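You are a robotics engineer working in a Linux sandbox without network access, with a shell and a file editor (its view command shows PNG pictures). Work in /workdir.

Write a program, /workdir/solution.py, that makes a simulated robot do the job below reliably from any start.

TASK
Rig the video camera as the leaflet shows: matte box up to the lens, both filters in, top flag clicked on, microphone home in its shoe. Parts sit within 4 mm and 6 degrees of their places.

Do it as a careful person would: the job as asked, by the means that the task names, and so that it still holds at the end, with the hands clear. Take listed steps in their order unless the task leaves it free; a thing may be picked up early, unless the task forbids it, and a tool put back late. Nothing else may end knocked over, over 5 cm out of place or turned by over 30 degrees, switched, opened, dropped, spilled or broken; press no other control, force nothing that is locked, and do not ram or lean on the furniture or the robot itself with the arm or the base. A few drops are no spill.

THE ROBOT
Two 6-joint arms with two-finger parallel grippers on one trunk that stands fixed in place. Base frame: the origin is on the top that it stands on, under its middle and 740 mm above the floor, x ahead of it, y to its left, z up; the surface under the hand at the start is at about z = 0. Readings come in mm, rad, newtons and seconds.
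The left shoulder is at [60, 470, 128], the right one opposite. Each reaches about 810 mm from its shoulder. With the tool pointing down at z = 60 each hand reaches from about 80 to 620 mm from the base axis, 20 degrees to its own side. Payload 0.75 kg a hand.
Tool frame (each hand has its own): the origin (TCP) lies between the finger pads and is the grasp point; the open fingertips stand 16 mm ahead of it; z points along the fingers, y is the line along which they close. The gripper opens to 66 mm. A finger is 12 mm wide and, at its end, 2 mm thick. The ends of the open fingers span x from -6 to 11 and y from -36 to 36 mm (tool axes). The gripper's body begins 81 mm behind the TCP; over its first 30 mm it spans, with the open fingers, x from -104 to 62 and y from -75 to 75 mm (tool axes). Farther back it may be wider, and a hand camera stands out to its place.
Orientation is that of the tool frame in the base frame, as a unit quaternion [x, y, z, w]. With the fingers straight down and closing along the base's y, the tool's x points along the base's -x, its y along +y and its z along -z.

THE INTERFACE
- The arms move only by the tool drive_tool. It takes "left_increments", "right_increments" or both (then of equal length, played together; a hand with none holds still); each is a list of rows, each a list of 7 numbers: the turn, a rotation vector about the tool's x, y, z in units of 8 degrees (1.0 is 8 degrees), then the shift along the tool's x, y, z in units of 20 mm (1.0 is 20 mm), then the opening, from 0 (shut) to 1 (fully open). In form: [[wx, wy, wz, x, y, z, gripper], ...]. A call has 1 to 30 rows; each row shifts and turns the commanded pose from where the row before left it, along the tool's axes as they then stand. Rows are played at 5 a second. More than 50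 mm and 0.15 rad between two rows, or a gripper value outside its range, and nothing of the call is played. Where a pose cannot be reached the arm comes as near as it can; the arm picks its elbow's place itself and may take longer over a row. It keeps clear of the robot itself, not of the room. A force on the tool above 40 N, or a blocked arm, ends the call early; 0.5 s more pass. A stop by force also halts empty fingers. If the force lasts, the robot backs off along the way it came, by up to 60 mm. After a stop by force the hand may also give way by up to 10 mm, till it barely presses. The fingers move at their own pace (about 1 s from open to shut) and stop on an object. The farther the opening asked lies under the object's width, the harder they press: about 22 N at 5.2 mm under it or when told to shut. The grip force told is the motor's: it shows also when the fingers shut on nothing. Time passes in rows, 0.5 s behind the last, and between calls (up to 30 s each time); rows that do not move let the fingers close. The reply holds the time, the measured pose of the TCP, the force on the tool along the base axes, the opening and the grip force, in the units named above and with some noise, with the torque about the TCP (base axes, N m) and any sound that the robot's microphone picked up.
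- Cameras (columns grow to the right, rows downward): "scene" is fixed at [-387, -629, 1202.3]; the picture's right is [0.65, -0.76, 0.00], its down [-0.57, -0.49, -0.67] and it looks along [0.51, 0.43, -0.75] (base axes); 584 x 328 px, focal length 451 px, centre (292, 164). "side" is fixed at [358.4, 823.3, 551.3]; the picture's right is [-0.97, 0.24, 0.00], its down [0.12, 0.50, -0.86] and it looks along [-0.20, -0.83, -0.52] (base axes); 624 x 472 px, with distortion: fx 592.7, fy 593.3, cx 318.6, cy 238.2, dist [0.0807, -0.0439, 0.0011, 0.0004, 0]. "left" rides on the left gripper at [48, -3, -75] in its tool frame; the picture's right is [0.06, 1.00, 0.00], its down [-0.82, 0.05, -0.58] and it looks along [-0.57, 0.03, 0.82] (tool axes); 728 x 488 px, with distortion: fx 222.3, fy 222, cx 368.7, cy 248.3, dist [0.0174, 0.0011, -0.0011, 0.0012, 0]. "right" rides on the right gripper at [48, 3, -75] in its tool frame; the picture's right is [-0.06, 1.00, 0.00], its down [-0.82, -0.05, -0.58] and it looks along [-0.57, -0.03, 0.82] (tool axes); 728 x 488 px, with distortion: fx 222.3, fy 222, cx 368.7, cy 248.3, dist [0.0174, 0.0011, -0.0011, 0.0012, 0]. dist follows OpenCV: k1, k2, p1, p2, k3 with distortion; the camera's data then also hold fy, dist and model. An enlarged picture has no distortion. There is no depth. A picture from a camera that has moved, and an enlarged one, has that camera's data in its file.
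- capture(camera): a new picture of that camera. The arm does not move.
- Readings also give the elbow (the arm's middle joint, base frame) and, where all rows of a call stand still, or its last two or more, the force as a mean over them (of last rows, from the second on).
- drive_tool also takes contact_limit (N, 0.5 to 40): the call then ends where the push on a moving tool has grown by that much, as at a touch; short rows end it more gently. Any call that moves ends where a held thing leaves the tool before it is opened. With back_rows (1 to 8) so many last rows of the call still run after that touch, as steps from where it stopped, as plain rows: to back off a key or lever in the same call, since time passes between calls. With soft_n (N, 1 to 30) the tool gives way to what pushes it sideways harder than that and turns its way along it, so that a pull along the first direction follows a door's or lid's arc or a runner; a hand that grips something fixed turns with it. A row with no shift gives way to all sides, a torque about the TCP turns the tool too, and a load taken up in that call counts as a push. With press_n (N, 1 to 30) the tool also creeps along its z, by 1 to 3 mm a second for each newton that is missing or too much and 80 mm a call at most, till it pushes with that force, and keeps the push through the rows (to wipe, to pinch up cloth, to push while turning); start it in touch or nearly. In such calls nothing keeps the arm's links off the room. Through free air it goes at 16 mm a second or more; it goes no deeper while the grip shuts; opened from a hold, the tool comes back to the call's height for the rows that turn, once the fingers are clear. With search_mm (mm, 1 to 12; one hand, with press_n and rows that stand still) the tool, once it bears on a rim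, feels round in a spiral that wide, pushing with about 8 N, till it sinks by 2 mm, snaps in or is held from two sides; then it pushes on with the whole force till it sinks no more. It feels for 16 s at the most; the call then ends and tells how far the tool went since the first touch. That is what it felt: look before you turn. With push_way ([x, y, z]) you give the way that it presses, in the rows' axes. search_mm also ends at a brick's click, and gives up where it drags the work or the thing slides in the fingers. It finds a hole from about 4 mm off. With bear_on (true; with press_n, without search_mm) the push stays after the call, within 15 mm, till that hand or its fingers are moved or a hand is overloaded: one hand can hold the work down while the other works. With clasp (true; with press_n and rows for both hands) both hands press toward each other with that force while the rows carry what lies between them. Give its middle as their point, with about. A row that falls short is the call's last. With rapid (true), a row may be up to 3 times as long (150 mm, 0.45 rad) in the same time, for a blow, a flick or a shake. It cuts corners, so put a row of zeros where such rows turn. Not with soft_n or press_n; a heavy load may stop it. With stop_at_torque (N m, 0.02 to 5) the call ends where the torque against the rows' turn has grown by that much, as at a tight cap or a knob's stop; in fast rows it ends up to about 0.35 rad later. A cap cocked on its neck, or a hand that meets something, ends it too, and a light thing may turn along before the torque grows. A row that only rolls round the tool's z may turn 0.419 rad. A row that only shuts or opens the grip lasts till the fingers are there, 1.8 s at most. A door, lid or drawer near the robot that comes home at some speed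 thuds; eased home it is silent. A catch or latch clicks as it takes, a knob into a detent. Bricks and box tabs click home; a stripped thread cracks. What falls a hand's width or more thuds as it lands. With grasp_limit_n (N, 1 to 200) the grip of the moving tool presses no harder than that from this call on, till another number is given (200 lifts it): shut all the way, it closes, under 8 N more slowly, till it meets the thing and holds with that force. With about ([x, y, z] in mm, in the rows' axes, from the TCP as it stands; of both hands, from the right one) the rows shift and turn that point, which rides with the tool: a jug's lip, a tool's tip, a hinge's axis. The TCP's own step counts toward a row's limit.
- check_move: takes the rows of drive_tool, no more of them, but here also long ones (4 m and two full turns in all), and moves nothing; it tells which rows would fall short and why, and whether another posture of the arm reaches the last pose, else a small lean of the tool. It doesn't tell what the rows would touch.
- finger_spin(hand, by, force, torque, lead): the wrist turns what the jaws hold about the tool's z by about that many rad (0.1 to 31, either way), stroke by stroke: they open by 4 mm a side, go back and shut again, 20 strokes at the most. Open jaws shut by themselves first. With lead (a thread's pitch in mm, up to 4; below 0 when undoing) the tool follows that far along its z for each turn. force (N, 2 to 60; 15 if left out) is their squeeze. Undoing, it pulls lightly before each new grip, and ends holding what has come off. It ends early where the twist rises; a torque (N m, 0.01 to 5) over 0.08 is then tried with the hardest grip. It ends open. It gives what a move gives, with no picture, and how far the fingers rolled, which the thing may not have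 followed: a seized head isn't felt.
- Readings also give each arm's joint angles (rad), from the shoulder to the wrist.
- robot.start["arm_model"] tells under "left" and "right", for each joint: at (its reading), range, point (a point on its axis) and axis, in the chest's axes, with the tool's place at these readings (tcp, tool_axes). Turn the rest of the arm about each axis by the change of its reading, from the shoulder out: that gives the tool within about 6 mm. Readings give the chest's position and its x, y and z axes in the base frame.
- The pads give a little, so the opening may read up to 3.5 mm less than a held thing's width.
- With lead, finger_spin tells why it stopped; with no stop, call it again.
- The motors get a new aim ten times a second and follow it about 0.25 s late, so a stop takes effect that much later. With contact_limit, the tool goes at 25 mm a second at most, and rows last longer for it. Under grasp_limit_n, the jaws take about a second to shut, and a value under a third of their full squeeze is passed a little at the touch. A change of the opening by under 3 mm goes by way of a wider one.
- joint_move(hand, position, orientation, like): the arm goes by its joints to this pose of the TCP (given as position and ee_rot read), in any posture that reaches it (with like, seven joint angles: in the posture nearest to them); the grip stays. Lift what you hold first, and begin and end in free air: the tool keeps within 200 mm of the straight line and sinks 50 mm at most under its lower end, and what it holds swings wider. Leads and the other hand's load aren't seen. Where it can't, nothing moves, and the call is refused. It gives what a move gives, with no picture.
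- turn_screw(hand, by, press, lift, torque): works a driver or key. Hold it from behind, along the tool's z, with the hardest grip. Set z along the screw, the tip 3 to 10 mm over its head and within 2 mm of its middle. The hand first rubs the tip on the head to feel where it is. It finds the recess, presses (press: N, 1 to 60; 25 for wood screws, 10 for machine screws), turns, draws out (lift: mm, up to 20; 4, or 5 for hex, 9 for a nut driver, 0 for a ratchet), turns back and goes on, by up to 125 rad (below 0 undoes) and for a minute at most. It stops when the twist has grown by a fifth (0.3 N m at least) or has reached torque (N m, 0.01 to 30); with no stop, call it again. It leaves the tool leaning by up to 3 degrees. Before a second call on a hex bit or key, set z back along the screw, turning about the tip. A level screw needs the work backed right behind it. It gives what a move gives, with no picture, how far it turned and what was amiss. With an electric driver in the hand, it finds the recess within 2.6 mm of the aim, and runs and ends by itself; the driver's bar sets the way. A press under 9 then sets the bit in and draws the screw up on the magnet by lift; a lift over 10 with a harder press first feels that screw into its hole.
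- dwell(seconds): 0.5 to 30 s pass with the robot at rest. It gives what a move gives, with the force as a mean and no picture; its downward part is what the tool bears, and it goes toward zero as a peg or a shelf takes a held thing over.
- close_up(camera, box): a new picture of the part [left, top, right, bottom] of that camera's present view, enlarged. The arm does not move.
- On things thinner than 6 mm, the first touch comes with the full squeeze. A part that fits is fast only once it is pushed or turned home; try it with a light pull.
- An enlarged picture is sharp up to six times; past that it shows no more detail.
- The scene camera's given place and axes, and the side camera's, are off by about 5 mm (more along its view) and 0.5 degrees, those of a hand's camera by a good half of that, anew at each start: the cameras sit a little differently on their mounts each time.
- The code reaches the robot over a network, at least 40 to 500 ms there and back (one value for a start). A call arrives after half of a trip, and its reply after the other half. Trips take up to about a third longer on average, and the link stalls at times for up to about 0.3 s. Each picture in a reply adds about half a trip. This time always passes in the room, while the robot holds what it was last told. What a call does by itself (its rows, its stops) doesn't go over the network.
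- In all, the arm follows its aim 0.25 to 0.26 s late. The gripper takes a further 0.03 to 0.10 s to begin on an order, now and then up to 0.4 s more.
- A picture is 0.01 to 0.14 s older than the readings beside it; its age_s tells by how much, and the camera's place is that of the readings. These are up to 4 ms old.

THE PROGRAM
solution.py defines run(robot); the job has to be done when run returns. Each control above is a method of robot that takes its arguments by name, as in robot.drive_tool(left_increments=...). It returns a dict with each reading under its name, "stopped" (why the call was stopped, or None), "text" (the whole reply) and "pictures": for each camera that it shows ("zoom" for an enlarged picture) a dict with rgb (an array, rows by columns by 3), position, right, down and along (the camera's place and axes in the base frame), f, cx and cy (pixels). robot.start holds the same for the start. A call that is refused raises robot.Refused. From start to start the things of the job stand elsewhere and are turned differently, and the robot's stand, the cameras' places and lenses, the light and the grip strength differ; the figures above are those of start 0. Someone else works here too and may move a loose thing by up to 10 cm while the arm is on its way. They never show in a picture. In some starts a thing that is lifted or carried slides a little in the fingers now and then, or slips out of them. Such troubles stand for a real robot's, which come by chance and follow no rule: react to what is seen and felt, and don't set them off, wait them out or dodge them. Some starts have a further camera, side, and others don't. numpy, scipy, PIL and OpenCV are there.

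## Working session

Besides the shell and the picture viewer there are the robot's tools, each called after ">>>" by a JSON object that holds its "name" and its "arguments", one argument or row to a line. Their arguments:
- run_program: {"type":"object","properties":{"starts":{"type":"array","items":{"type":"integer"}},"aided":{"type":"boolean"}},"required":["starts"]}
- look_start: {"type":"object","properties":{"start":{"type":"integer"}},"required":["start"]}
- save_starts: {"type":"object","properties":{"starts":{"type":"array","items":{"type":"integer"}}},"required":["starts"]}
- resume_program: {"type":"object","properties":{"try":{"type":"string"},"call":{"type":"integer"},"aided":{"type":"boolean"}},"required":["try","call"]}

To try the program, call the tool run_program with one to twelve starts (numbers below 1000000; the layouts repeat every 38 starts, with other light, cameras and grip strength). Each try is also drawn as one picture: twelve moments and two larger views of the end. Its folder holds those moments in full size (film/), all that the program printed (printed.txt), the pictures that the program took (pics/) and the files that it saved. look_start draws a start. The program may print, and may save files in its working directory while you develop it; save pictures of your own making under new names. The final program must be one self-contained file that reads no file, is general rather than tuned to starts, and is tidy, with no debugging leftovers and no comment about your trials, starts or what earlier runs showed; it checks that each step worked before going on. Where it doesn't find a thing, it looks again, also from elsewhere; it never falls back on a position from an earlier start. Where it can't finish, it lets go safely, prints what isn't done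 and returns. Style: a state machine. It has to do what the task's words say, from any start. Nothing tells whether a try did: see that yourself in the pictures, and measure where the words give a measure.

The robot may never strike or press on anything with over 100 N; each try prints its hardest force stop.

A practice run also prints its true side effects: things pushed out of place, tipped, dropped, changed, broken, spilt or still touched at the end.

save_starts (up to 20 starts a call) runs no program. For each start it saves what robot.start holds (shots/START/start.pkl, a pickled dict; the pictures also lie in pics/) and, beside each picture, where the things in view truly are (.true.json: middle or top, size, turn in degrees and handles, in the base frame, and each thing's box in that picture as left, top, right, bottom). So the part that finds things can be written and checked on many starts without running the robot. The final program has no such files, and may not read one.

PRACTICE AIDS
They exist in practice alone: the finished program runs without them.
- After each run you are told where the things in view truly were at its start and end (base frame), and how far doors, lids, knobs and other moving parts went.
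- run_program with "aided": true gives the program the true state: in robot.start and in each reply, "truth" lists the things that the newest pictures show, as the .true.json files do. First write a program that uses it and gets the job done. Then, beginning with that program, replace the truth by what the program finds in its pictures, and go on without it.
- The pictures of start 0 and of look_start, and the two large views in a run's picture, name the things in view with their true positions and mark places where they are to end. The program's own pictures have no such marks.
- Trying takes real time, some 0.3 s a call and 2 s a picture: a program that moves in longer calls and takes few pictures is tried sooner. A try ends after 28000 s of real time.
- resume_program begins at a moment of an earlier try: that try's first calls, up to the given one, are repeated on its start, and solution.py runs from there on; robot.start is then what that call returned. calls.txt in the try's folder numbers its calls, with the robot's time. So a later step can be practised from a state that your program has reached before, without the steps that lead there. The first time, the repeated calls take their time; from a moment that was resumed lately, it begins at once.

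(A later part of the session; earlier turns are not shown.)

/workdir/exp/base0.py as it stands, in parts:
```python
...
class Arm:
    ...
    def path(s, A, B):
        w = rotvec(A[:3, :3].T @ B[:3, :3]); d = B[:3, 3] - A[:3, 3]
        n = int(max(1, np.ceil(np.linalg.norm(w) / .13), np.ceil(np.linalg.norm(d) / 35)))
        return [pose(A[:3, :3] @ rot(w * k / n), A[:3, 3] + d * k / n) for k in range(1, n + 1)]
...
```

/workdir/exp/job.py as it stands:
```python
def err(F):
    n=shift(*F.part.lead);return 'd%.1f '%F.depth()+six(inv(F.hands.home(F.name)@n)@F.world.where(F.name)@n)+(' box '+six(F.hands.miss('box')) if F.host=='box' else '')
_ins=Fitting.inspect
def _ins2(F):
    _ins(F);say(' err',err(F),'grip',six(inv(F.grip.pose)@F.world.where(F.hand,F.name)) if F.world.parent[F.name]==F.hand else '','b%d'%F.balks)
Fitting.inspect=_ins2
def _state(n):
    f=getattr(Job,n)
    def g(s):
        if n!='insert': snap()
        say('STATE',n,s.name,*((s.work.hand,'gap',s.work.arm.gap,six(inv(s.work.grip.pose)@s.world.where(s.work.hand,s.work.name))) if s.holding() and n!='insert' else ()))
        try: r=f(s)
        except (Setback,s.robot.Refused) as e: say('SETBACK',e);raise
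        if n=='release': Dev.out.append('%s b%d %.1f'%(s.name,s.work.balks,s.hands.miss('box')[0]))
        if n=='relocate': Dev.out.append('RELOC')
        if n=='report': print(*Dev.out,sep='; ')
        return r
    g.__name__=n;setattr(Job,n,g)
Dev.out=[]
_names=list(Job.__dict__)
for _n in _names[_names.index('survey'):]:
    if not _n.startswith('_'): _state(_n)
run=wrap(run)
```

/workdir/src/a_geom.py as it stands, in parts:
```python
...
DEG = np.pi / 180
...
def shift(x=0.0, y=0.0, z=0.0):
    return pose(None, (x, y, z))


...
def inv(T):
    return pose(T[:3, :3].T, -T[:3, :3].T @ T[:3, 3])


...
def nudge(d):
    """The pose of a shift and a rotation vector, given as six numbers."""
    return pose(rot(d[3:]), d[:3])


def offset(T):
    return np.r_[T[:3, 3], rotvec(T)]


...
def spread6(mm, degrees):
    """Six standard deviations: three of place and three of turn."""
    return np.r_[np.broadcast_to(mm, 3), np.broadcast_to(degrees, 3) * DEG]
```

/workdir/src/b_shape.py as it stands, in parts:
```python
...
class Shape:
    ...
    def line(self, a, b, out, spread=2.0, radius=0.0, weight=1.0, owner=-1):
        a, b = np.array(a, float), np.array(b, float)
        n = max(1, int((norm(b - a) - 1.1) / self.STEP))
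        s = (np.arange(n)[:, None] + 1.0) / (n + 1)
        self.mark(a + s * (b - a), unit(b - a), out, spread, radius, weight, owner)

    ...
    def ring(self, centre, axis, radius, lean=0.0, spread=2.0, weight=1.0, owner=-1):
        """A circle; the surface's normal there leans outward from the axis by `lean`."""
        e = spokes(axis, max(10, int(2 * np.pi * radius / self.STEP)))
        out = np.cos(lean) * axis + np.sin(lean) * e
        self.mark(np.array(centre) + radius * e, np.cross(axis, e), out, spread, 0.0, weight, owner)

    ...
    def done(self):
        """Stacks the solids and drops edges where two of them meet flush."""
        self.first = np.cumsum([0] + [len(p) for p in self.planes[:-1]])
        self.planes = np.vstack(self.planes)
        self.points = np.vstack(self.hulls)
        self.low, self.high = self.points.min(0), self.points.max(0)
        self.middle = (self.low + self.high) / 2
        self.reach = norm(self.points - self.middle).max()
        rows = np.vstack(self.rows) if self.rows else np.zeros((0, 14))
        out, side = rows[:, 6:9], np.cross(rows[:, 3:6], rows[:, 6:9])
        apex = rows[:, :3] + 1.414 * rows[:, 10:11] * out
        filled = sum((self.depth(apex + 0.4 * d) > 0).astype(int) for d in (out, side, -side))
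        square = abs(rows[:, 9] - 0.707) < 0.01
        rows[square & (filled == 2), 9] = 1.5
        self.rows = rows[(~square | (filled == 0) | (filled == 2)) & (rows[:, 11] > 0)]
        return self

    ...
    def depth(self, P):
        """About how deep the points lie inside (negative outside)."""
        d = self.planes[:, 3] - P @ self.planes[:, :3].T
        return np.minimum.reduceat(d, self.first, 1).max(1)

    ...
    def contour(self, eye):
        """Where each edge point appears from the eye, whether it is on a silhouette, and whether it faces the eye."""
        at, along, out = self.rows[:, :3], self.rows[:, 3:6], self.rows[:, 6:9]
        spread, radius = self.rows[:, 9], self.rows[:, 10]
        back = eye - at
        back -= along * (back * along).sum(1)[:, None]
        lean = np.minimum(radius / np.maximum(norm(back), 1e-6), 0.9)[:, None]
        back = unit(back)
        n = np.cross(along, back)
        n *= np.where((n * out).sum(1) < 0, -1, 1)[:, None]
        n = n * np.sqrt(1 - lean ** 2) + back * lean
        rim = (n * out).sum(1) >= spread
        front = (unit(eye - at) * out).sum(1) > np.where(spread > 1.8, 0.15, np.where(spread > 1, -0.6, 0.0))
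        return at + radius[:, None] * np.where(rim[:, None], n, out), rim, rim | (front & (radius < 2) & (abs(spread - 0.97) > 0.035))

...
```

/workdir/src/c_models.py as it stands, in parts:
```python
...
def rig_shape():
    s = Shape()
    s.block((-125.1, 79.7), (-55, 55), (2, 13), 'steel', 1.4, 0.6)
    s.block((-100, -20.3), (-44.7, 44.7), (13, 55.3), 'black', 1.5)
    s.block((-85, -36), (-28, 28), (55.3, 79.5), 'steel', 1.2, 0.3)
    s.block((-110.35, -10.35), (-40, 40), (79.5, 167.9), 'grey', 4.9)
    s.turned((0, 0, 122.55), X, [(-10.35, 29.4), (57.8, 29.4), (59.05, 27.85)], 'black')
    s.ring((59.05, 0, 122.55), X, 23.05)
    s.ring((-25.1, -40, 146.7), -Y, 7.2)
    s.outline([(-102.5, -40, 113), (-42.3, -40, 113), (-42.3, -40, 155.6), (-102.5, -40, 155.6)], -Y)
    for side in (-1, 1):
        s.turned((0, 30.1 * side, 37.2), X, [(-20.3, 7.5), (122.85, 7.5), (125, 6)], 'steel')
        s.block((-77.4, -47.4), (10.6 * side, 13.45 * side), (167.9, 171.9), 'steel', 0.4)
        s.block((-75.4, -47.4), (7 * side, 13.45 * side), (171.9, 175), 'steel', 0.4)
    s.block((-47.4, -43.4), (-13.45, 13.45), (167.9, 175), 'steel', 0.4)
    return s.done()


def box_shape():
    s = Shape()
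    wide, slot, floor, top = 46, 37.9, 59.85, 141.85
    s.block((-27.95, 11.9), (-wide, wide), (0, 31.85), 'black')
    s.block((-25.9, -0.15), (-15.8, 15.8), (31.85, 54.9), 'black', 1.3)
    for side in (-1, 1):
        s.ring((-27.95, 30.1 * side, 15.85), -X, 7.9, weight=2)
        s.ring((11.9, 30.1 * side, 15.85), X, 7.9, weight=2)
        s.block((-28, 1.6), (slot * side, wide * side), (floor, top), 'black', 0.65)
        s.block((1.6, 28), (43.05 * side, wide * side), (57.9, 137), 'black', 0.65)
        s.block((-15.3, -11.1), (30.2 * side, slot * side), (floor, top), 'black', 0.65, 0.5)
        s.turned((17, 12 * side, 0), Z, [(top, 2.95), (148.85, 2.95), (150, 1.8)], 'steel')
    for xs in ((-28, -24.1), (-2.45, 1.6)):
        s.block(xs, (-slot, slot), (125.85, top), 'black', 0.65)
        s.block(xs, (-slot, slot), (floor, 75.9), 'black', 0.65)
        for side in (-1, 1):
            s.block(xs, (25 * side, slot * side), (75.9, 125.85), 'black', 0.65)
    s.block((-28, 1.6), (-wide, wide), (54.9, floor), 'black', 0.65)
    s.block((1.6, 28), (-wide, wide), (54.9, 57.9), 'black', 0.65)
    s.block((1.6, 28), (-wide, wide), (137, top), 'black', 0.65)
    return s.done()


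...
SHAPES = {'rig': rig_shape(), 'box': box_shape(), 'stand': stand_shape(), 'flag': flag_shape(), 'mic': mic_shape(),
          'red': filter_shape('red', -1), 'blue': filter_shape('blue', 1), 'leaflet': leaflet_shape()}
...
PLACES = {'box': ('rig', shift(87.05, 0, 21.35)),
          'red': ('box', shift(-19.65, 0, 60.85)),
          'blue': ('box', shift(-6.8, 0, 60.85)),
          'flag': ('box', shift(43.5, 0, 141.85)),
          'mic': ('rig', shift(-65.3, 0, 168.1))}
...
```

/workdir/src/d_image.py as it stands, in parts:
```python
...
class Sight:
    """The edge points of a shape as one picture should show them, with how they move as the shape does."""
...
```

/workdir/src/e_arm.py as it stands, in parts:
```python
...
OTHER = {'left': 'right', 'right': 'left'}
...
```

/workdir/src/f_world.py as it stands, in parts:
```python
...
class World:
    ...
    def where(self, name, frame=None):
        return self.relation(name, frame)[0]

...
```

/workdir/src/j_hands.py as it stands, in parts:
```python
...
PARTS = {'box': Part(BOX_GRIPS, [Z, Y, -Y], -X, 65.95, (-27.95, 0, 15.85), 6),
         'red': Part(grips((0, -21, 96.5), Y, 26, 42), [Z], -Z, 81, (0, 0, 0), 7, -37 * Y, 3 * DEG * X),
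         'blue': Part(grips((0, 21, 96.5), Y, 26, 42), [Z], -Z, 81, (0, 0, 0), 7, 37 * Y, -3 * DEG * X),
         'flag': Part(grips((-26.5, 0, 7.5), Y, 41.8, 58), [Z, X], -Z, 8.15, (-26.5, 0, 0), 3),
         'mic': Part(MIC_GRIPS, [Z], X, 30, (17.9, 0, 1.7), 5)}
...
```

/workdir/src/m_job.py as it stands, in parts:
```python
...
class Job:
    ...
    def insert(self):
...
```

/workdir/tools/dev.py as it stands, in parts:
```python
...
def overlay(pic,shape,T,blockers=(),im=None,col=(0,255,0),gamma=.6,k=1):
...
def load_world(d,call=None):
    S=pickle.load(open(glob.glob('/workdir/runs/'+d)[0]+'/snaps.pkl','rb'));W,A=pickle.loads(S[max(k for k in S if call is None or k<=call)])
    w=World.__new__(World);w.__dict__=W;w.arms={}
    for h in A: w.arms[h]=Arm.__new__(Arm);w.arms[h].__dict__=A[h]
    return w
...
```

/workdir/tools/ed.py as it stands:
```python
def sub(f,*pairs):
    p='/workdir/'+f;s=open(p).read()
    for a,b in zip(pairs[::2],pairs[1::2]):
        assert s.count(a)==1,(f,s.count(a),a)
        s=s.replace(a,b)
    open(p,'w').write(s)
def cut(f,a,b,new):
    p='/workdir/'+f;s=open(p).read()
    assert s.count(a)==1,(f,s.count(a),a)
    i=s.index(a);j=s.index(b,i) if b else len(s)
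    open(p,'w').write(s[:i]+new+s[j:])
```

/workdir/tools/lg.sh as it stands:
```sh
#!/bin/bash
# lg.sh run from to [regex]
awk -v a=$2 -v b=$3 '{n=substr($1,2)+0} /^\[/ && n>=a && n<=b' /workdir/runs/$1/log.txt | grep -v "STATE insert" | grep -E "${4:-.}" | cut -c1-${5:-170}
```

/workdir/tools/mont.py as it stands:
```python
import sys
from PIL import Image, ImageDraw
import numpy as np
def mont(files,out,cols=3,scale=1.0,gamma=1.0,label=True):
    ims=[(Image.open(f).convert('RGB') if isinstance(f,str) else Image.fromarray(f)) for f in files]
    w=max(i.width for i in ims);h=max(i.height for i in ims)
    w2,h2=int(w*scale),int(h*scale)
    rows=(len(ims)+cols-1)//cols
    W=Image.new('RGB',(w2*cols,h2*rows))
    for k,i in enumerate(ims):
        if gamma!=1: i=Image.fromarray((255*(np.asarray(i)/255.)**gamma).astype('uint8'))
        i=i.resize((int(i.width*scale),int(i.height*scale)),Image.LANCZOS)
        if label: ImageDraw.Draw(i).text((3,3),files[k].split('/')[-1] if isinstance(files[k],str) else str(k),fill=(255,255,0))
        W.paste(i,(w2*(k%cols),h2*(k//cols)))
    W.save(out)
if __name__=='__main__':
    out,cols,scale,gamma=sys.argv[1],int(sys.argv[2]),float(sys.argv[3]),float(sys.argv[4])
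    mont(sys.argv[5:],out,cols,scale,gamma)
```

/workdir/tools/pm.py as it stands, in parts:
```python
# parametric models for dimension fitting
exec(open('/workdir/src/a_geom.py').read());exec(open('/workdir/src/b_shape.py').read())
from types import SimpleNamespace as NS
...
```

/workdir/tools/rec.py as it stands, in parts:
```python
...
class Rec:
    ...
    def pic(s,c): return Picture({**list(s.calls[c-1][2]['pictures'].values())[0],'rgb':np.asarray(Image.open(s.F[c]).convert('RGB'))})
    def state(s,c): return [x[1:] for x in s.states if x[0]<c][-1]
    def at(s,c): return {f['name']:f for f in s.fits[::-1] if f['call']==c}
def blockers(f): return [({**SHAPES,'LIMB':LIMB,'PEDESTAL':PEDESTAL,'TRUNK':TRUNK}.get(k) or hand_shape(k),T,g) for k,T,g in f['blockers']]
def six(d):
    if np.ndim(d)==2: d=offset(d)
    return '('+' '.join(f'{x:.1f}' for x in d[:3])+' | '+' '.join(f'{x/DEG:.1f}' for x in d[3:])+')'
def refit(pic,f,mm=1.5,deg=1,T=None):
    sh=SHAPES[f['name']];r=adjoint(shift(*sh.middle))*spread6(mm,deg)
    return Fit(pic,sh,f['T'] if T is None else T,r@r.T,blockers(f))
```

View /workdir/view/a.png

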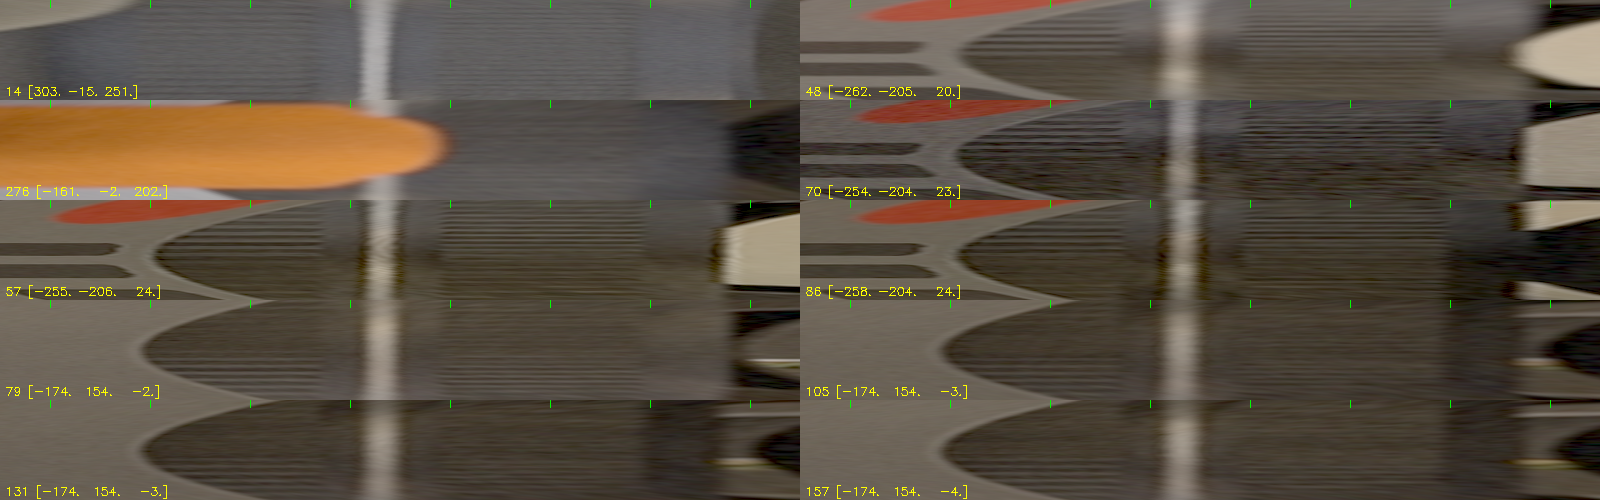

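```bash
cd /workdir && cat > tools/cons.py <<'EOF'
# relative pose of seated parts to their hosts, from single pictures
import sys;sys.path.insert(0,'/workdir/tools')
from rec import *
from multiprocessing import Pool
def one(d):
    R=Rec(d);out=[];rnd=np.random.default_rng(0)
    for c in R.F:
        if c<5: continue
        st,n=R.state(c);A=R.at(c)
        if st not in('release','seat') or n not in A or PLACES[n][0] not in A: continue
        p=R.pic(c);h=PLACES[n][0]
        a=refit(p,A[n]);m=shift(*PARTS[n].nose) if n in('flag','mic') else shift(*SHAPES[n].middle) if n=='box' else shift(z=81)
        for k in range(2):
            b=refit(p,A[h],T=a.T@m@nudge(rnd.normal(size=6)*spread6(1,.4))@inv(m)@inv(PLACES[n][1]))
            if min(a.count,b.count)>60 and A[h]['eye'][:4] in('left','righ'): out.append((n,A[h]['eye'][:-4],b.quality,offset(inv(b.T@PLACES[n][1]@m)@a.T@m)))
    return out
O=sum(Pool(2).map(one,[d.split('/')[-1] for a in sys.argv[1:] for d in glob.glob('/workdir/runs/'+a)]),[])
for k in sorted({o[:2] for o in O}):
    E=np.array([o[3] for o in O if o[:2]==k]);print(*k,len(E),'q%.2f'%np.mean([o[2] for o in O if o[:2]==k]),'med',six(np.median(E,0)),'sd',six(E.std(0)))
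EOF
python3 tools/cons.py '017*'; PYTHONPATH=tools python3 - <<'EOF'
from ed import *
sub('src/b_shape.py','''        filled = sum((self.depth(apex + 0.4 * d) > 0).astype(int) for d in (out, side, -side))
        square = abs(rows[:, 9] - 0.707) < 0.01
        rows[square & (filled == 2), 9] = 1.5
        self.rows = rows[(~square | (filled == 0) | (filled == 2)) & (rows[:, 11] > 0)]
''','''        around = np.array([out, side, -side])
        empty = np.array([self.depth(apex + 0.4 * d) <= 0 for d in around])
        square = abs(rows[:, 9] - 0.707) < 0.01
        nook = square & (empty.sum(0) == 1)
        rows[nook, :3], rows[nook, 6:9], rows[nook, 9:11] = apex[nook], (around * empty[..., None]).sum(0)[nook], (2, 0)
        rows[nook, 12] = -1
        self.rows = rows[(~square | empty.all(0) | nook) & (rows[:, 11] > 0)]
''',"np.where(spread > 1.8, 0.15, np.where(spread > 1, -0.6, 0.0))","0.15 * (spread > 1)",
'''"""Stacks the solids and drops edges where two of them meet flush."""''','''"""Stacks the solids; where two meet, their edge is dropped if they are flush, and else faces the nook."""''')
sub('src/c_models.py','''    s.ring((59.05, 0, 122.55), X, 23.05)
''','''    for x in (21.5, 24.3):
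        s.ring((x, 0, 122.55), X, 29.4, np.pi / 2, weight=2, owner=len(s.planes) - 1)
    s.ring((59.05, 0, 122.55), X, 23.05)
''','''    for xs in ((-28, -24.1), (-2.45, 1.6)):''','''        s.line((1.6, wide * side, floor), (1.6, wide * side, top), side * Y)
        s.line((-28, slot * side, floor), (-28, slot * side, top), -X)
    s.line((1.6, -wide, top), (1.6, wide, top), Z, weight=2)
    for xs in ((-28, -24.1), (-2.45, 1.6)):''')
EOF
echo; python3 tools/cons.py '017*'
```

```text
blue left 18 q0.81 med (-0.3 -0.2 0.1 | 0.3 -0.4 0.3) sd (0.9 0.4 0.9 | 0.9 1.4 0.3)
blue right 28 q0.75 med (0.2 -0.1 0.9 | 0.0 -0.5 0.1) sd (0.6 0.5 1.1 | 0.3 1.3 0.7)
box left 22 q0.78 med (0.4 0.2 0.0 | -0.1 0.2 0.2) sd (0.5 0.3 0.3 | 0.1 0.3 0.1)
box right 22 q0.70 med (-0.3 0.2 -0.2 | -0.1 -0.3 0.0) sd (0.6 0.4 0.7 | 0.3 0.4 0.1)
flag left 46 q0.78 med (0.4 -0.0 -0.1 | -0.1 -0.7 0.1) sd (0.4 0.3 0.3 | 0.4 0.6 1.2)
flag right 41 q0.83 med (-0.3 -0.1 0.0 | -0.3 -0.2 -0.3) sd (1.9 0.2 0.7 | 0.5 0.8 1.3)
mic left 32 q0.86 med (-1.3 -0.0 0.3 | -0.1 0.1 -0.1) sd (1.0 0.3 0.9 | 0.4 0.3 0.2)
mic right 32 q0.72 med (-1.1 -0.6 0.4 | 0.2 -0.4 0.2) sd (0.8 0.4 0.3 | 1.1 0.3 0.2)
red left 20 q0.80 med (-0.6 -0.3 0.9 | 0.1 -0.0 -0.3) sd (0.6 0.4 0.7 | 0.6 1.2 0.3)
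red right 22 q0.75 med (-0.1 -0.1 0.4 | -0.1 -0.6 0.4) sd (0.4 0.3 0.7 | 0.2 1.0 0.3)

blue left 18 q0.77 med (-0.2 -0.2 0.2 | 0.3 -0.4 0.3) sd (0.9 0.4 0.9 | 0.7 1.3 0.3)
blue right 28 q0.76 med (0.2 -0.1 0.8 | -0.2 -0.7 0.1) sd (0.6 0.5 1.1 | 0.4 1.1 0.6)
box left 22 q0.79 med (0.4 0.2 0.1 | -0.2 0.1 0.2) sd (0.6 0.3 0.3 | 0.1 0.3 0.1)
box right 22 q0.72 med (0.8 0.1 0.7 | -0.1 -0.2 -0.0) sd (0.5 0.8 0.7 | 0.6 0.5 0.1)
flag left 46 q0.77 med (0.4 -0.0 -0.1 | -0.0 -0.6 0.1) sd (0.3 0.3 0.3 | 0.4 0.7 1.2)
flag right 42 q0.81 med (-0.3 -0.0 -0.0 | 0.0 -0.2 -0.3) sd (0.5 0.4 0.7 | 1.3 1.0 1.3)
mic left 32 q0.87 med (-1.0 -0.0 0.3 | -0.1 0.2 -0.1) sd (1.4 0.4 0.7 | 0.5 1.0 0.2)
mic right 32 q0.75 med (-0.7 -0.7 0.1 | 0.2 -0.1 0.2) sd (0.8 0.5 0.3 | 1.1 0.2 0.2)
red left 20 q0.76 med (-0.7 -0.2 0.9 | 0.1 -0.0 -0.3) sd (0.6 0.4 0.8 | 0.6 1.2 0.3)
red right 22 q0.75 med (-0.1 -0.2 0.4 | -0.1 -0.6 0.4) sd (0.4 0.3 0.6 | 0.2 1.0 0.4)
```

```bash
cd /workdir && cat > /tmp/a.py <<'EOF'
import sys;sys.path.insert(0,'/workdir/tools')
from rec import *
ims=[]
for d in ('017_start2','017_start7','017_start9','017_start11','017_start30'):
    R=Rec(d);rnd=np.random.default_rng(0)
    for c in R.F:
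        if c<5: continue
        st,n=R.state(c);A=R.at(c)
        if st not in('release','seat') or n!='mic' or n not in A or 'rig' not in A or A[n]['eye']!='left eye': continue
        p=R.pic(c);h='rig';a=refit(p,A[n]);m=shift(*PARTS[n].nose)
        for k in range(2):
            b=refit(p,A[h],T=a.T@m@nudge(rnd.normal(size=6)*spread6(1,.4))@inv(m)@inv(PLACES[n][1]))
            e=offset(inv(b.T@PLACES[n][1]@m)@a.T@m);print(d,c,st,'q%.2f'%b.quality,b.count,six(e))
            if abs(e[4])>1.2*DEG or (not ims): ims.append(overlay(p,SHAPES[h],b.T,b.blockers))
mont(ims[:4],'/workdir/view/a.png',2,1.0,label=False)
EOF
python3 /tmp/a.py | awk 'NR%2==1 || /[2-9]\.[0-9] [-0-9.]*\)/'
```

```text
017_start2 272 seat q0.83 264 (-0.1 0.2 0.5 | -0.1 0.7 0.1)
017_start2 276 release q0.80 351 (0.2 -0.3 0.3 | -0.9 0.1 -0.1)
017_start7 295 seat q0.96 166 (-0.2 0.3 0.4 | -0.1 -0.7 -0.2)
017_start7 299 release q0.90 241 (-0.3 -0.6 0.4 | -0.2 -0.8 -0.5)
017_start9 302 seat q0.88 196 (-1.8 0.4 0.2 | -0.2 0.1 -0.4)
017_start9 306 seat q0.87 198 (-2.2 -0.5 0.2 | -0.3 0.4 0.0)
017_start9 310 seat q0.89 195 (-2.1 0.4 0.6 | -0.1 0.2 0.1)
017_start9 314 seat q0.89 196 (-2.6 -0.0 0.2 | -0.1 0.2 -0.0)
017_start9 318 seat q0.88 199 (-2.6 -0.0 0.2 | -0.1 0.2 -0.1)
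017_start9 322 seat q0.88 196 (-2.6 -0.5 0.7 | -0.2 0.3 0.2)
017_start9 326 seat q0.88 198 (-1.9 -0.3 0.4 | -0.1 0.5 0.1)
017_start9 330 release q0.54 311 (4.4 -1.2 2.3 | 0.4 1.5 0.1)
017_start9 330 release q0.58 293 (1.9 -1.3 3.8 | 1.3 -2.4 0.5)
017_start11 636 seat q0.93 180 (-0.4 0.2 0.6 | 0.4 0.1 -0.0)
017_start11 640 release q0.88 278 (0.0 0.4 0.3 | 0.5 0.0 -0.1)
017_start30 2062 seat q0.85 205 (-0.9 -0.1 0.5 | -0.0 0.1 -0.3)
017_start30 2066 release q0.86 344 (-1.0 -0.1 0.2 | -0.0 0.2 -0.2)
```

View /workdir/view/a.png

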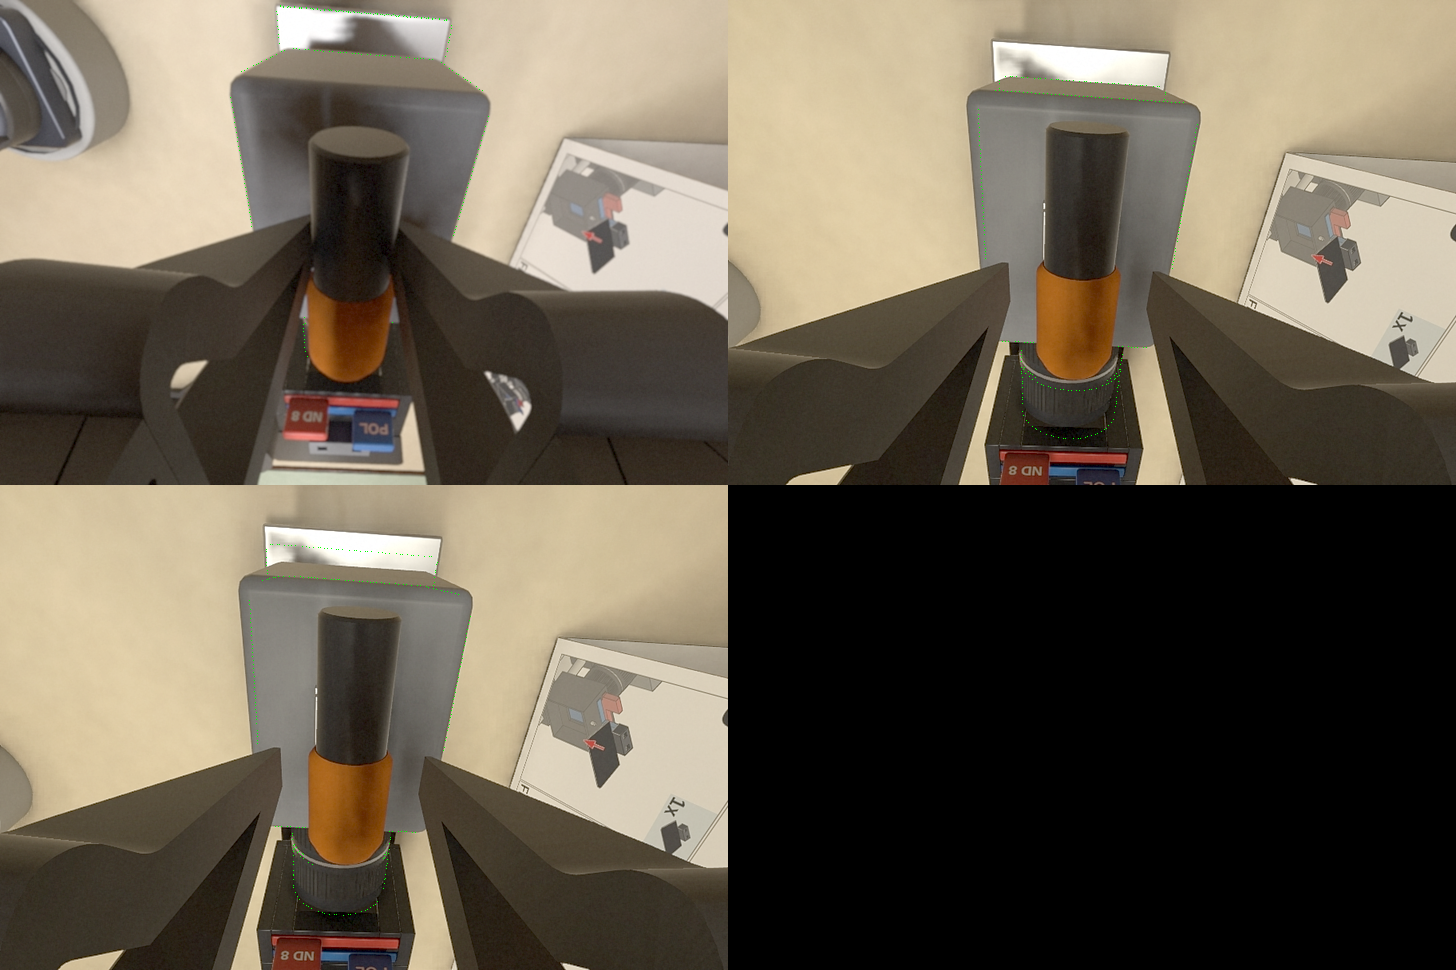

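```bash
cd /workdir && python3 tools/jl.py 017_start10 right 28 62; tools/lg.sh 017_start10 28 57 trim 250; python3 - <<'EOF'
import sys;sys.path.insert(0,'/workdir/tools')
from dev import *
for s in (10,9,2,7,11,30):
  for c in (42,260,None):
    w=load_world(f'017_start{s}',c)
    print(s,c,*[(w.arms[h].learnt.T*1e3).round().astype(int).tolist() for h in OTHER])
EOF
```

```text
 28 n16 mv   283  -19  317  -64 -310 1928 |aim    13   -8   12   -3    0   15 |rest    13   -8   12   -3    0   15
 30 n14 mv    -1   12  123    0 -130   -3 |aim     7    2   11    4   -4    4 |rest     3   -2    5    2   -1    4
 32 n13 mv     1   19   67    0  -82    1 |aim     5    1    8    5   -2    5 |rest     1   -3    1    3    1    2
 34 n 5 mv    -1    0   -0    2   -0   -4 |aim     1   -0    1   -0    0    5 |rest     1   -0    1   -0    0    5
 36 n20 mv     0  -21 -113   -1  143   -7 |aim     0  -10   -9    3    3    8 |rest     0   -6   -2    3    0    8
 39 n30 mv   174   60 -103   10   44-3638 |aim     9   -1   -6   -5   -1  126 |rest    15    1  -10   -5    0    0
 40 n12 mv    37  273 -129   -3 -154 -630 |aim    11    8  -10   -3    1   13 |rest    11    8  -10   -3    1   13
 46 n12 mv    30   34  -30   -7    5   32 |aim    10   10  -14   -1    3   12 |rest     5    3   -7    2    0    8
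 49 n 5 mv     1    2   -4    7    1   -2 |aim    -0   -2   -7   -0   -1    3 |rest    -0   -2    0   -3   -1    3
 50 n 5 mv    -2    1   -2   -6    5   -3 |aim     3   -0   -7    0   -5    4 |rest     3   -0    0    2   -5    4
 51 n 4 mv    -1   -1    1    7   -2   -2 |aim     1    1   -1    1   -7    3 |rest     1    1   -1   -1   -4    3
 52 n 4 mv    -1    1   -1   -1   -8   -1 |aim     1   -0    1    1   -3    1 |rest     1   -0    1    1   -0    1
 53 n 4 mv    -1   -1    2    2    6   -2 |aim     1    1   -1   -1   -1    3 |rest     1    1   -1   -1   -4    3
 54 n10 mv    14   17  -19   -7    8   15 |aim    11    6   -7   -4   -5   17 |rest     6   -0    0   -2   -7   13
 55 n26 mv     3   -4    5    0  -12    9 |aim    10   -3  -13    1    5    8 |rest     5    3   -6    2    3    4
 58 n 6 mv     1    3   -4    1    3    2 |aim    11   11  -11   -5    3   11 |rest     6    4   -4   -3    1    7
 59 n25 mv     3    1    1   -1   -4    4 |aim     9   -4  -13    1    5    7 |rest     5    3   -6    2    3    3
 62 n 6 mv     2    6   -9    0    9    4 |aim     9    9   -8   -4   -2    8 |rest     4    2   -1   -2   -4    4
[ 0.36 -0.48  1.8   0.    1.84  0.  ]
[33 42s]  trim (-0.3 0.8 0.7 | 0.1 -0.1 -0.1)
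[53 80s]  trim (3.3 -0.4 -1.5 | -0.1 -0.1 0.1) (0.7 -1.6 -0.8 | -0.3 0.2 0.2) (2.9 -0.2 -0.4 | -0.2 -0.1 0.3) (1.3 -1.6 -0.3 | -0.4 0.2 0.3) (-0.6 0.7 -0.0 | -0.1 0.6 0.3) (1.2 -1.2 -0.3 | -0.4 0.3 0.3)
10 42 [[0, 0, 0, 0, 0, 0], [0, 0, 0, 0, 0, 0]] [[0, 0, 1, 1, 0, 1], [0, 0, 0, 0, 0, 0]]
10 260 [[0, 0, 0, 0, 0, 0], [0, 0, 0, 0, 0, 0]] [[0, 0, 1, 1, -2, 1], [0, 0, 1, -1, 0, 0]]
10 None [[0, 0, 0, 0, 0, 0], [0, 0, 0, 0, 0, 0]] [[2, 2, 2, 1, 0, 1], [1, 1, 2, -1, 1, 0]]
9 42 [[0, 0, 0, 0, 0, 0], [0, 0, 0, 0, 0, 0]] [[0, 0, 3, 1, -1, 0], [1, 0, 1, 0, 0, 0]]
9 260 [[3, 3, -2, -1, -1, 2], [0, 1, 2, 1, 2, -1]] [[-1, 2, 5, 0, -4, 2], [2, 1, -1, 1, 2, 1]]
9 None [[3, 2, -2, -1, -1, 2], [0, 2, 3, 1, 2, -1]] [[-1, -2, 12, 0, -8, -1], [2, 1, 2, 1, 3, 3]]
2 42 [[0, 0, 0, 0, 0, 0], [0, 0, 0, 0, 0, 0]] [[3, 2, 0, 0, -1, -1], [-1, 1, 0, 0, 1, 0]]
2 260 [[-1, 2, 0, -1, -1, -3], [-1, 1, 0, 0, 0, 1]] [[-1, -2, -2, -3, 9, 1], [0, 1, 0, 1, 0, 2]]
2 None [[0, 2, 1, 2, -1, -3], [-1, 1, 0, 1, 0, 1]] [[-1, -2, -3, -2, 9, -1], [0, 1, 0, 1, 0, 3]]
7 42 [[0, 0, 0, 0, 0, 0], [0, 0, 0, 0, 0, 0]] [[0, 1, 1, 1, -1, 0], [0, 0, 0, 0, 0, 0]]
7 260 [[1, -1, 3, -1, -1, 3], [3, 4, -1, 0, 0, 1]] [[-1, -2, 0, 2, 0, -1], [1, 2, 2, 1, 0, 1]]
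7 None [[0, -1, 3, -2, -1, 3], [3, 4, -1, -1, 0, 1]] [[-1, -2, 0, 2, 0, -1], [1, 2, 2, 1, 0, 1]]
11 42 [[0, 0, 0, 0, 0, 0], [0, 0, 0, 0, 0, 0]] [[-1, 1, 2, 1, -1, 1], [0, 0, 1, 0, 0, 0]]
11 260 [[1, -4, 6, 4, -4, -1], [2, 3, 4, 3, 0, 6]] [[4, -8, 7, 1, -5, 0], [1, 4, 1, -1, 1, 0]]
11 None [[5, 4, 10, 8, -12, -1], [5, 6, 3, 6, 4, 5]] [[5, -14, 16, 8, -8, -8], [1, 4, 2, 1, 4, 4]]
30 42 [[0, 0, 0, 0, 0, 0], [0, 0, 0, 0, 0, 0]] [[1, 0, -1, -1, -1, 1], [0, 0, 0, 0, 0, 1]]
30 260 [[-2, 2, 1, 2, 1, 2], [1, 1, 0, -1, 0, 1]] [[0, 4, -2, 0, -1, 3], [1, 1, 1, 1, 1, 1]]
30 None [[-1, 0, -3, 3, 4, -1], [1, 2, 2, 0, 1, 3]] [[16, -6, 10, -17, -33, 20], [4, 3, 2, 25, 17, 28]]
```

```bash
cd /workdir && cat > /tmp/a.py <<'EOF'
import sys;sys.path.insert(0,'/workdir/tools')
from rec import *
for d in ('017_start2','017_start7','017_start9','017_start11','017_start30','017_start10'):
    R=Rec(d);o=[]
    for a,b in zip(R.fits,R.fits[1:]):
        if a['call']==b['call'] and a['name']==b['name'] and b['n']>80 and b['q']>max(.62,a['q']+(.08 if a['q']<.65 else -.01)):
            p=R.pic(a['call']);o.append(f"{a['call']} {a['name']} {a['q']:.2f}/{a['n']}>{b['q']:.2f}/{b['n']} sh{Sight(p,SHAPES[b['name']],b['T'],blockers(b)).share:.2f}")
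    print(d,*o,sep='; ')
EOF
python3 /tmp/a.py; tools/lg.sh 017_start11 1 290 "STATE|SETB|EXAM" 140 | awk '!/survey None/' | sed -n 9,80p
```

```text
017_start2; 116 rig 0.75/114>0.74/115 sh0.13; 117 red 0.83/106>0.85/112 sh0.25; 137 blue 0.56/385>0.92/336 sh0.63; 285 blue 0.96/112>0.96/112 sh0.29
017_start7; 18 rig 0.64/157>0.74/163 sh0.23; 233 flag 0.85/240>0.86/235 sh0.66; 253 flag 0.82/317>0.88/295 sh0.83
017_start9; 86 box 0.87/403>0.87/409 sh0.51; 106 red 0.92/413>0.93/414 sh0.81; 331 mic 0.64/133>0.83/141 sh0.73; 357 flag 0.81/224>0.82/222 sh0.63; 361 flag 0.81/222>0.82/221 sh0.62; 364 flag 0.85/195>0.85/194 sh0.57; 365 flag 0.82/220>0.83/217 sh0.62
017_start11; 95 box 0.83/600>0.83/600 sh0.98; 137 box 0.71/600>0.71/600 sh0.92; 181 box 0.73/600>0.73/600 sh0.98; 216 box 0.86/451>0.86/451 sh0.57; 282 rig 0.56/106>0.70/82 sh0.05; 284 rig 0.54/106>0.67/91 sh0.05; 340 rig 0.56/162>0.65/148 sh0.10; 341 box 0.24/600>0.75/569 sh0.43; 378 rig 0.55/174>0.64/159 sh0.10; 379 box 0.38/600>0.74/592 sh0.44; 401 rig 0.55/173>0.64/159 sh0.10; 402 box 0.37/600>0.74/544 sh0.41; 409 box 0.38/600>0.73/570 sh0.43; 421 rig 0.64/174>0.72/86 sh0.14; 422 box 0.78/506>0.79/504 sh0.38; 500 blue 0.80/484>0.86/477 sh0.86; 503 blue 0.83/372>0.86/364 sh0.63
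017_start30; 170 rig 0.54/124>0.81/81 sh0.05; 174 box 0.26/390>0.67/335 sh0.34; 174 blue 0.84/250>0.84/249 sh0.53; 183 blue 0.52/292>0.86/282 sh0.55; 184 box 0.31/442>0.86/187 sh0.17; 185 rig 0.36/597>0.80/543 sh0.64; 189 box 0.44/422>0.68/540 sh0.39; 234 blue 0.66/85>0.66/102 sh0.20; 237 blue 0.82/358>0.82/357 sh0.70; 296 rig 0.53/127>0.81/88 sh0.05; 297 box 0.29/324>0.68/289 sh0.43; 300 rig 0.53/127>0.81/88 sh0.05; 307 box 0.69/294>0.74/286 sh0.28; 1898 flag 0.88/228>0.88/228 sh0.70; 1904 rig 0.76/206>0.76/211 sh0.37; 1946 flag 0.77/250>0.78/249 sh0.72
017_start10; 261 rig 0.33/600>0.78/600 sh0.70; 301 box 0.47/380>0.69/117 sh0.69
[15 7s] EXAM side flag [ 198. -343.    8.] 1 0.89,0.96,0.91:? 0.89,0.96,0.91:? 0.35,0.70,1.00:? 0.31,0.83,1.00:?
[19 7s] STATE choose None
[19 7s] STATE approach box
[25 35s] STATE grasp box
[27 37s] STATE lift box right gap 55.40 (-0.1 0.0 -0.6 | -0.0 0.0 -0.1)
[28 43s] SETBACK stopped in row 20 (right hand): the held thing left the tool; the commanded pose is now the measured one
[28 43s] STATE recover box right gap 0.00 (-0.1 0.0 -0.6 | -0.0 0.0 -0.1)
[32 49s] EXAM right box [ 236. -131.   75.] 9 0.84,1.00,1.00:? 0.77,1.00,1.00:? 0.73,0.96,1.00:? 0.61,0.97,1.00:?
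[32 49s] STATE survey box
[38 60s] STATE choose box
[38 60s] STATE approach box
[44 74s] STATE grasp box
[46 76s] STATE lift box right gap 55.40 (0.5 -0.1 0.0 | -0.4 0.4 0.2)
[48 81s] STATE carry box right gap 55.40 (0.4 -0.1 0.1 | -0.4 0.4 0.2)
[50 85s] SETBACK the right arm was stopped on its way (stopped in row 11 (right hand): the held thing left the tool; the commanded pose is n
[50 85s] STATE recover box right gap 0.00 (0.4 -0.1 0.1 | -0.4 0.4 0.2)
[54 91s] EXAM right box [226. -93.  75.] 18 0.70,0.93,0.99:? 0.59,0.74,1.00:? 0.59,0.70,0.96:? 0.57,0.80,0.90:?
[54 91s] EXAM right box [226. -93.  75.] 120 0.78,0.83,0.87:? 0.63,0.97,1.00:? 0.62,0.83,0.93:? 0.62,0.87,0.98:?
[54 91s] STATE survey box
[60 111s] STATE choose box
[60 111s] STATE approach box
[66 127s] STATE grasp box
[68 130s] STATE lift box left gap 2.50 (-0.7 0.0 -0.8 | 0.1 -0.1 0.1)
[70 135s] STATE set_down box left gap 2.50 (-0.7 0.2 -0.8 | 1.3 -0.2 0.0)
[76 158s] STATE choose box
[76 158s] STATE approach box
[87 179s] STATE grasp box
[89 181s] STATE lift box left gap 55.40 (-1.6 -0.0 -0.4 | 0.5 0.5 0.2)
[91 186s] STATE carry box left gap 55.40 (-1.7 -0.0 -0.3 | 0.5 0.6 0.2)
[96 198s] STATE observe box left gap 55.40 (5.6 -0.1 -7.6 | -0.2 0.8 0.1)
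[126 266s] SETBACK stopped in row 9 (left hand): the held thing left the tool; the commanded pose is now the measured one
[126 266s] STATE recover box left gap 33.40 (6.1 0.1 -8.4 | 1.1 1.2 1.2)
[130 272s] EXAM left box [ 203. -109.   76.] 8 0.81,1.00,1.00:? 0.76,0.94,0.98:? 0.64,0.87,1.00:? 0.62,0.48,1.00:?
[130 272s] EXAM left box [ 203. -109.   76.] 120 0.93,0.99,1.00:? 0.77,0.94,0.98:? 0.74,0.93,1.00:? 0.64,0.94,0.97:?
[130 272s] STATE survey box
[137 299s] STATE choose box
[137 299s] STATE approach box
[146 318s] STATE grasp box
[148 320s] STATE lift box right gap 55.40 (-0.0 0.1 -0.8 | 0.0 0.1 -0.1)
[150 325s] STATE carry box right gap 55.40 (-0.0 0.1 -0.8 | 0.0 0.1 -0.1)
[154 328s] STATE observe box right gap 55.40 (-0.0 0.0 -0.8 | 0.0 0.1 -0.1)
[229 469s] STATE seat box right gap 55.40 (0.3 0.3 -7.4 | 0.3 -2.0 0.4)
[237 478s] STATE release box right gap 55.40 (0.3 0.3 -7.4 | 0.3 -2.2 0.5)
[241 485s] STATE choose box
[241 485s] STATE approach red
[253 514s] STATE grasp red
[255 516s] STATE lift red left gap 24.80 (-0.1 -0.3 -1.5 | -0.8 0.3 0.0)
[256 520s] SETBACK stopped in row 12 (left hand): the held thing left the tool; the commanded pose is now the measured one
[256 520s] STATE recover red left gap 0.00 (-0.1 -0.3 -1.5 | -0.8 0.3 0.0)
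[260 525s] EXAM left red [402. 240.  78.] 8 0.92,0.85,0.67:? 0.91,0.85,0.67:? 0.73,0.76,0.68:? 0.73,0.76,0.68:?
[260 525s] STATE survey red
[266 532s] STATE choose red
[266 532s] STATE approach red
[274 549s] STATE grasp red
[276 551s] STATE lift red left gap 24.80 (0.7 -0.4 0.3 | -0.8 -0.2 0.2)
[278 556s] STATE carry red left gap 24.80 (0.6 -0.4 0.2 | -0.8 -0.1 0.1)
[282 562s] STATE observe red left gap 24.80 (0.6 -0.4 0.3 | -0.8 -0.2 0.2)
```

```bash
cd /workdir; ls; wc -l src/*.py; cat tools/build.sh tools/bd.sh; cat tools/ed.py
```

```text
__pycache__
exp
pics
runs
shots
solution.py
src
start0
tools
view
   97 src/a_geom.py
  170 src/b_shape.py
  144 src/c_models.py
  141 src/d_image.py
  155 src/e_arm.py
  250 src/f_world.py
   93 src/g_search.py
   68 src/g_vision.py
  105 src/h_plan.py
  197 src/j_hands.py
  105 src/k_find.py
  114 src/l_fit.py
  239 src/m_job.py
 1878 total
#!/bin/bash
# build.sh [dev files...]
cd /workdir; cat src/*.py "$@" > solution.py; python3 -m py_compile solution.py && wc -l solution.py
#!/bin/bash
/workdir/tools/build.sh exp/devwrap.py exp/job.py
def sub(f,*pairs):
    p='/workdir/'+f;s=open(p).read()
    for a,b in zip(pairs[::2],pairs[1::2]):
        assert s.count(a)==1,(f,s.count(a),a)
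        s=s.replace(a,b)
    open(p,'w').write(s)
def cut(f,a,b,new):
    p='/workdir/'+f;s=open(p).read()
    assert s.count(a)==1,(f,s.count(a),a)
    i=s.index(a);j=s.index(b,i) if b else len(s)
    open(p,'w').write(s[:i]+new+s[j:])
```

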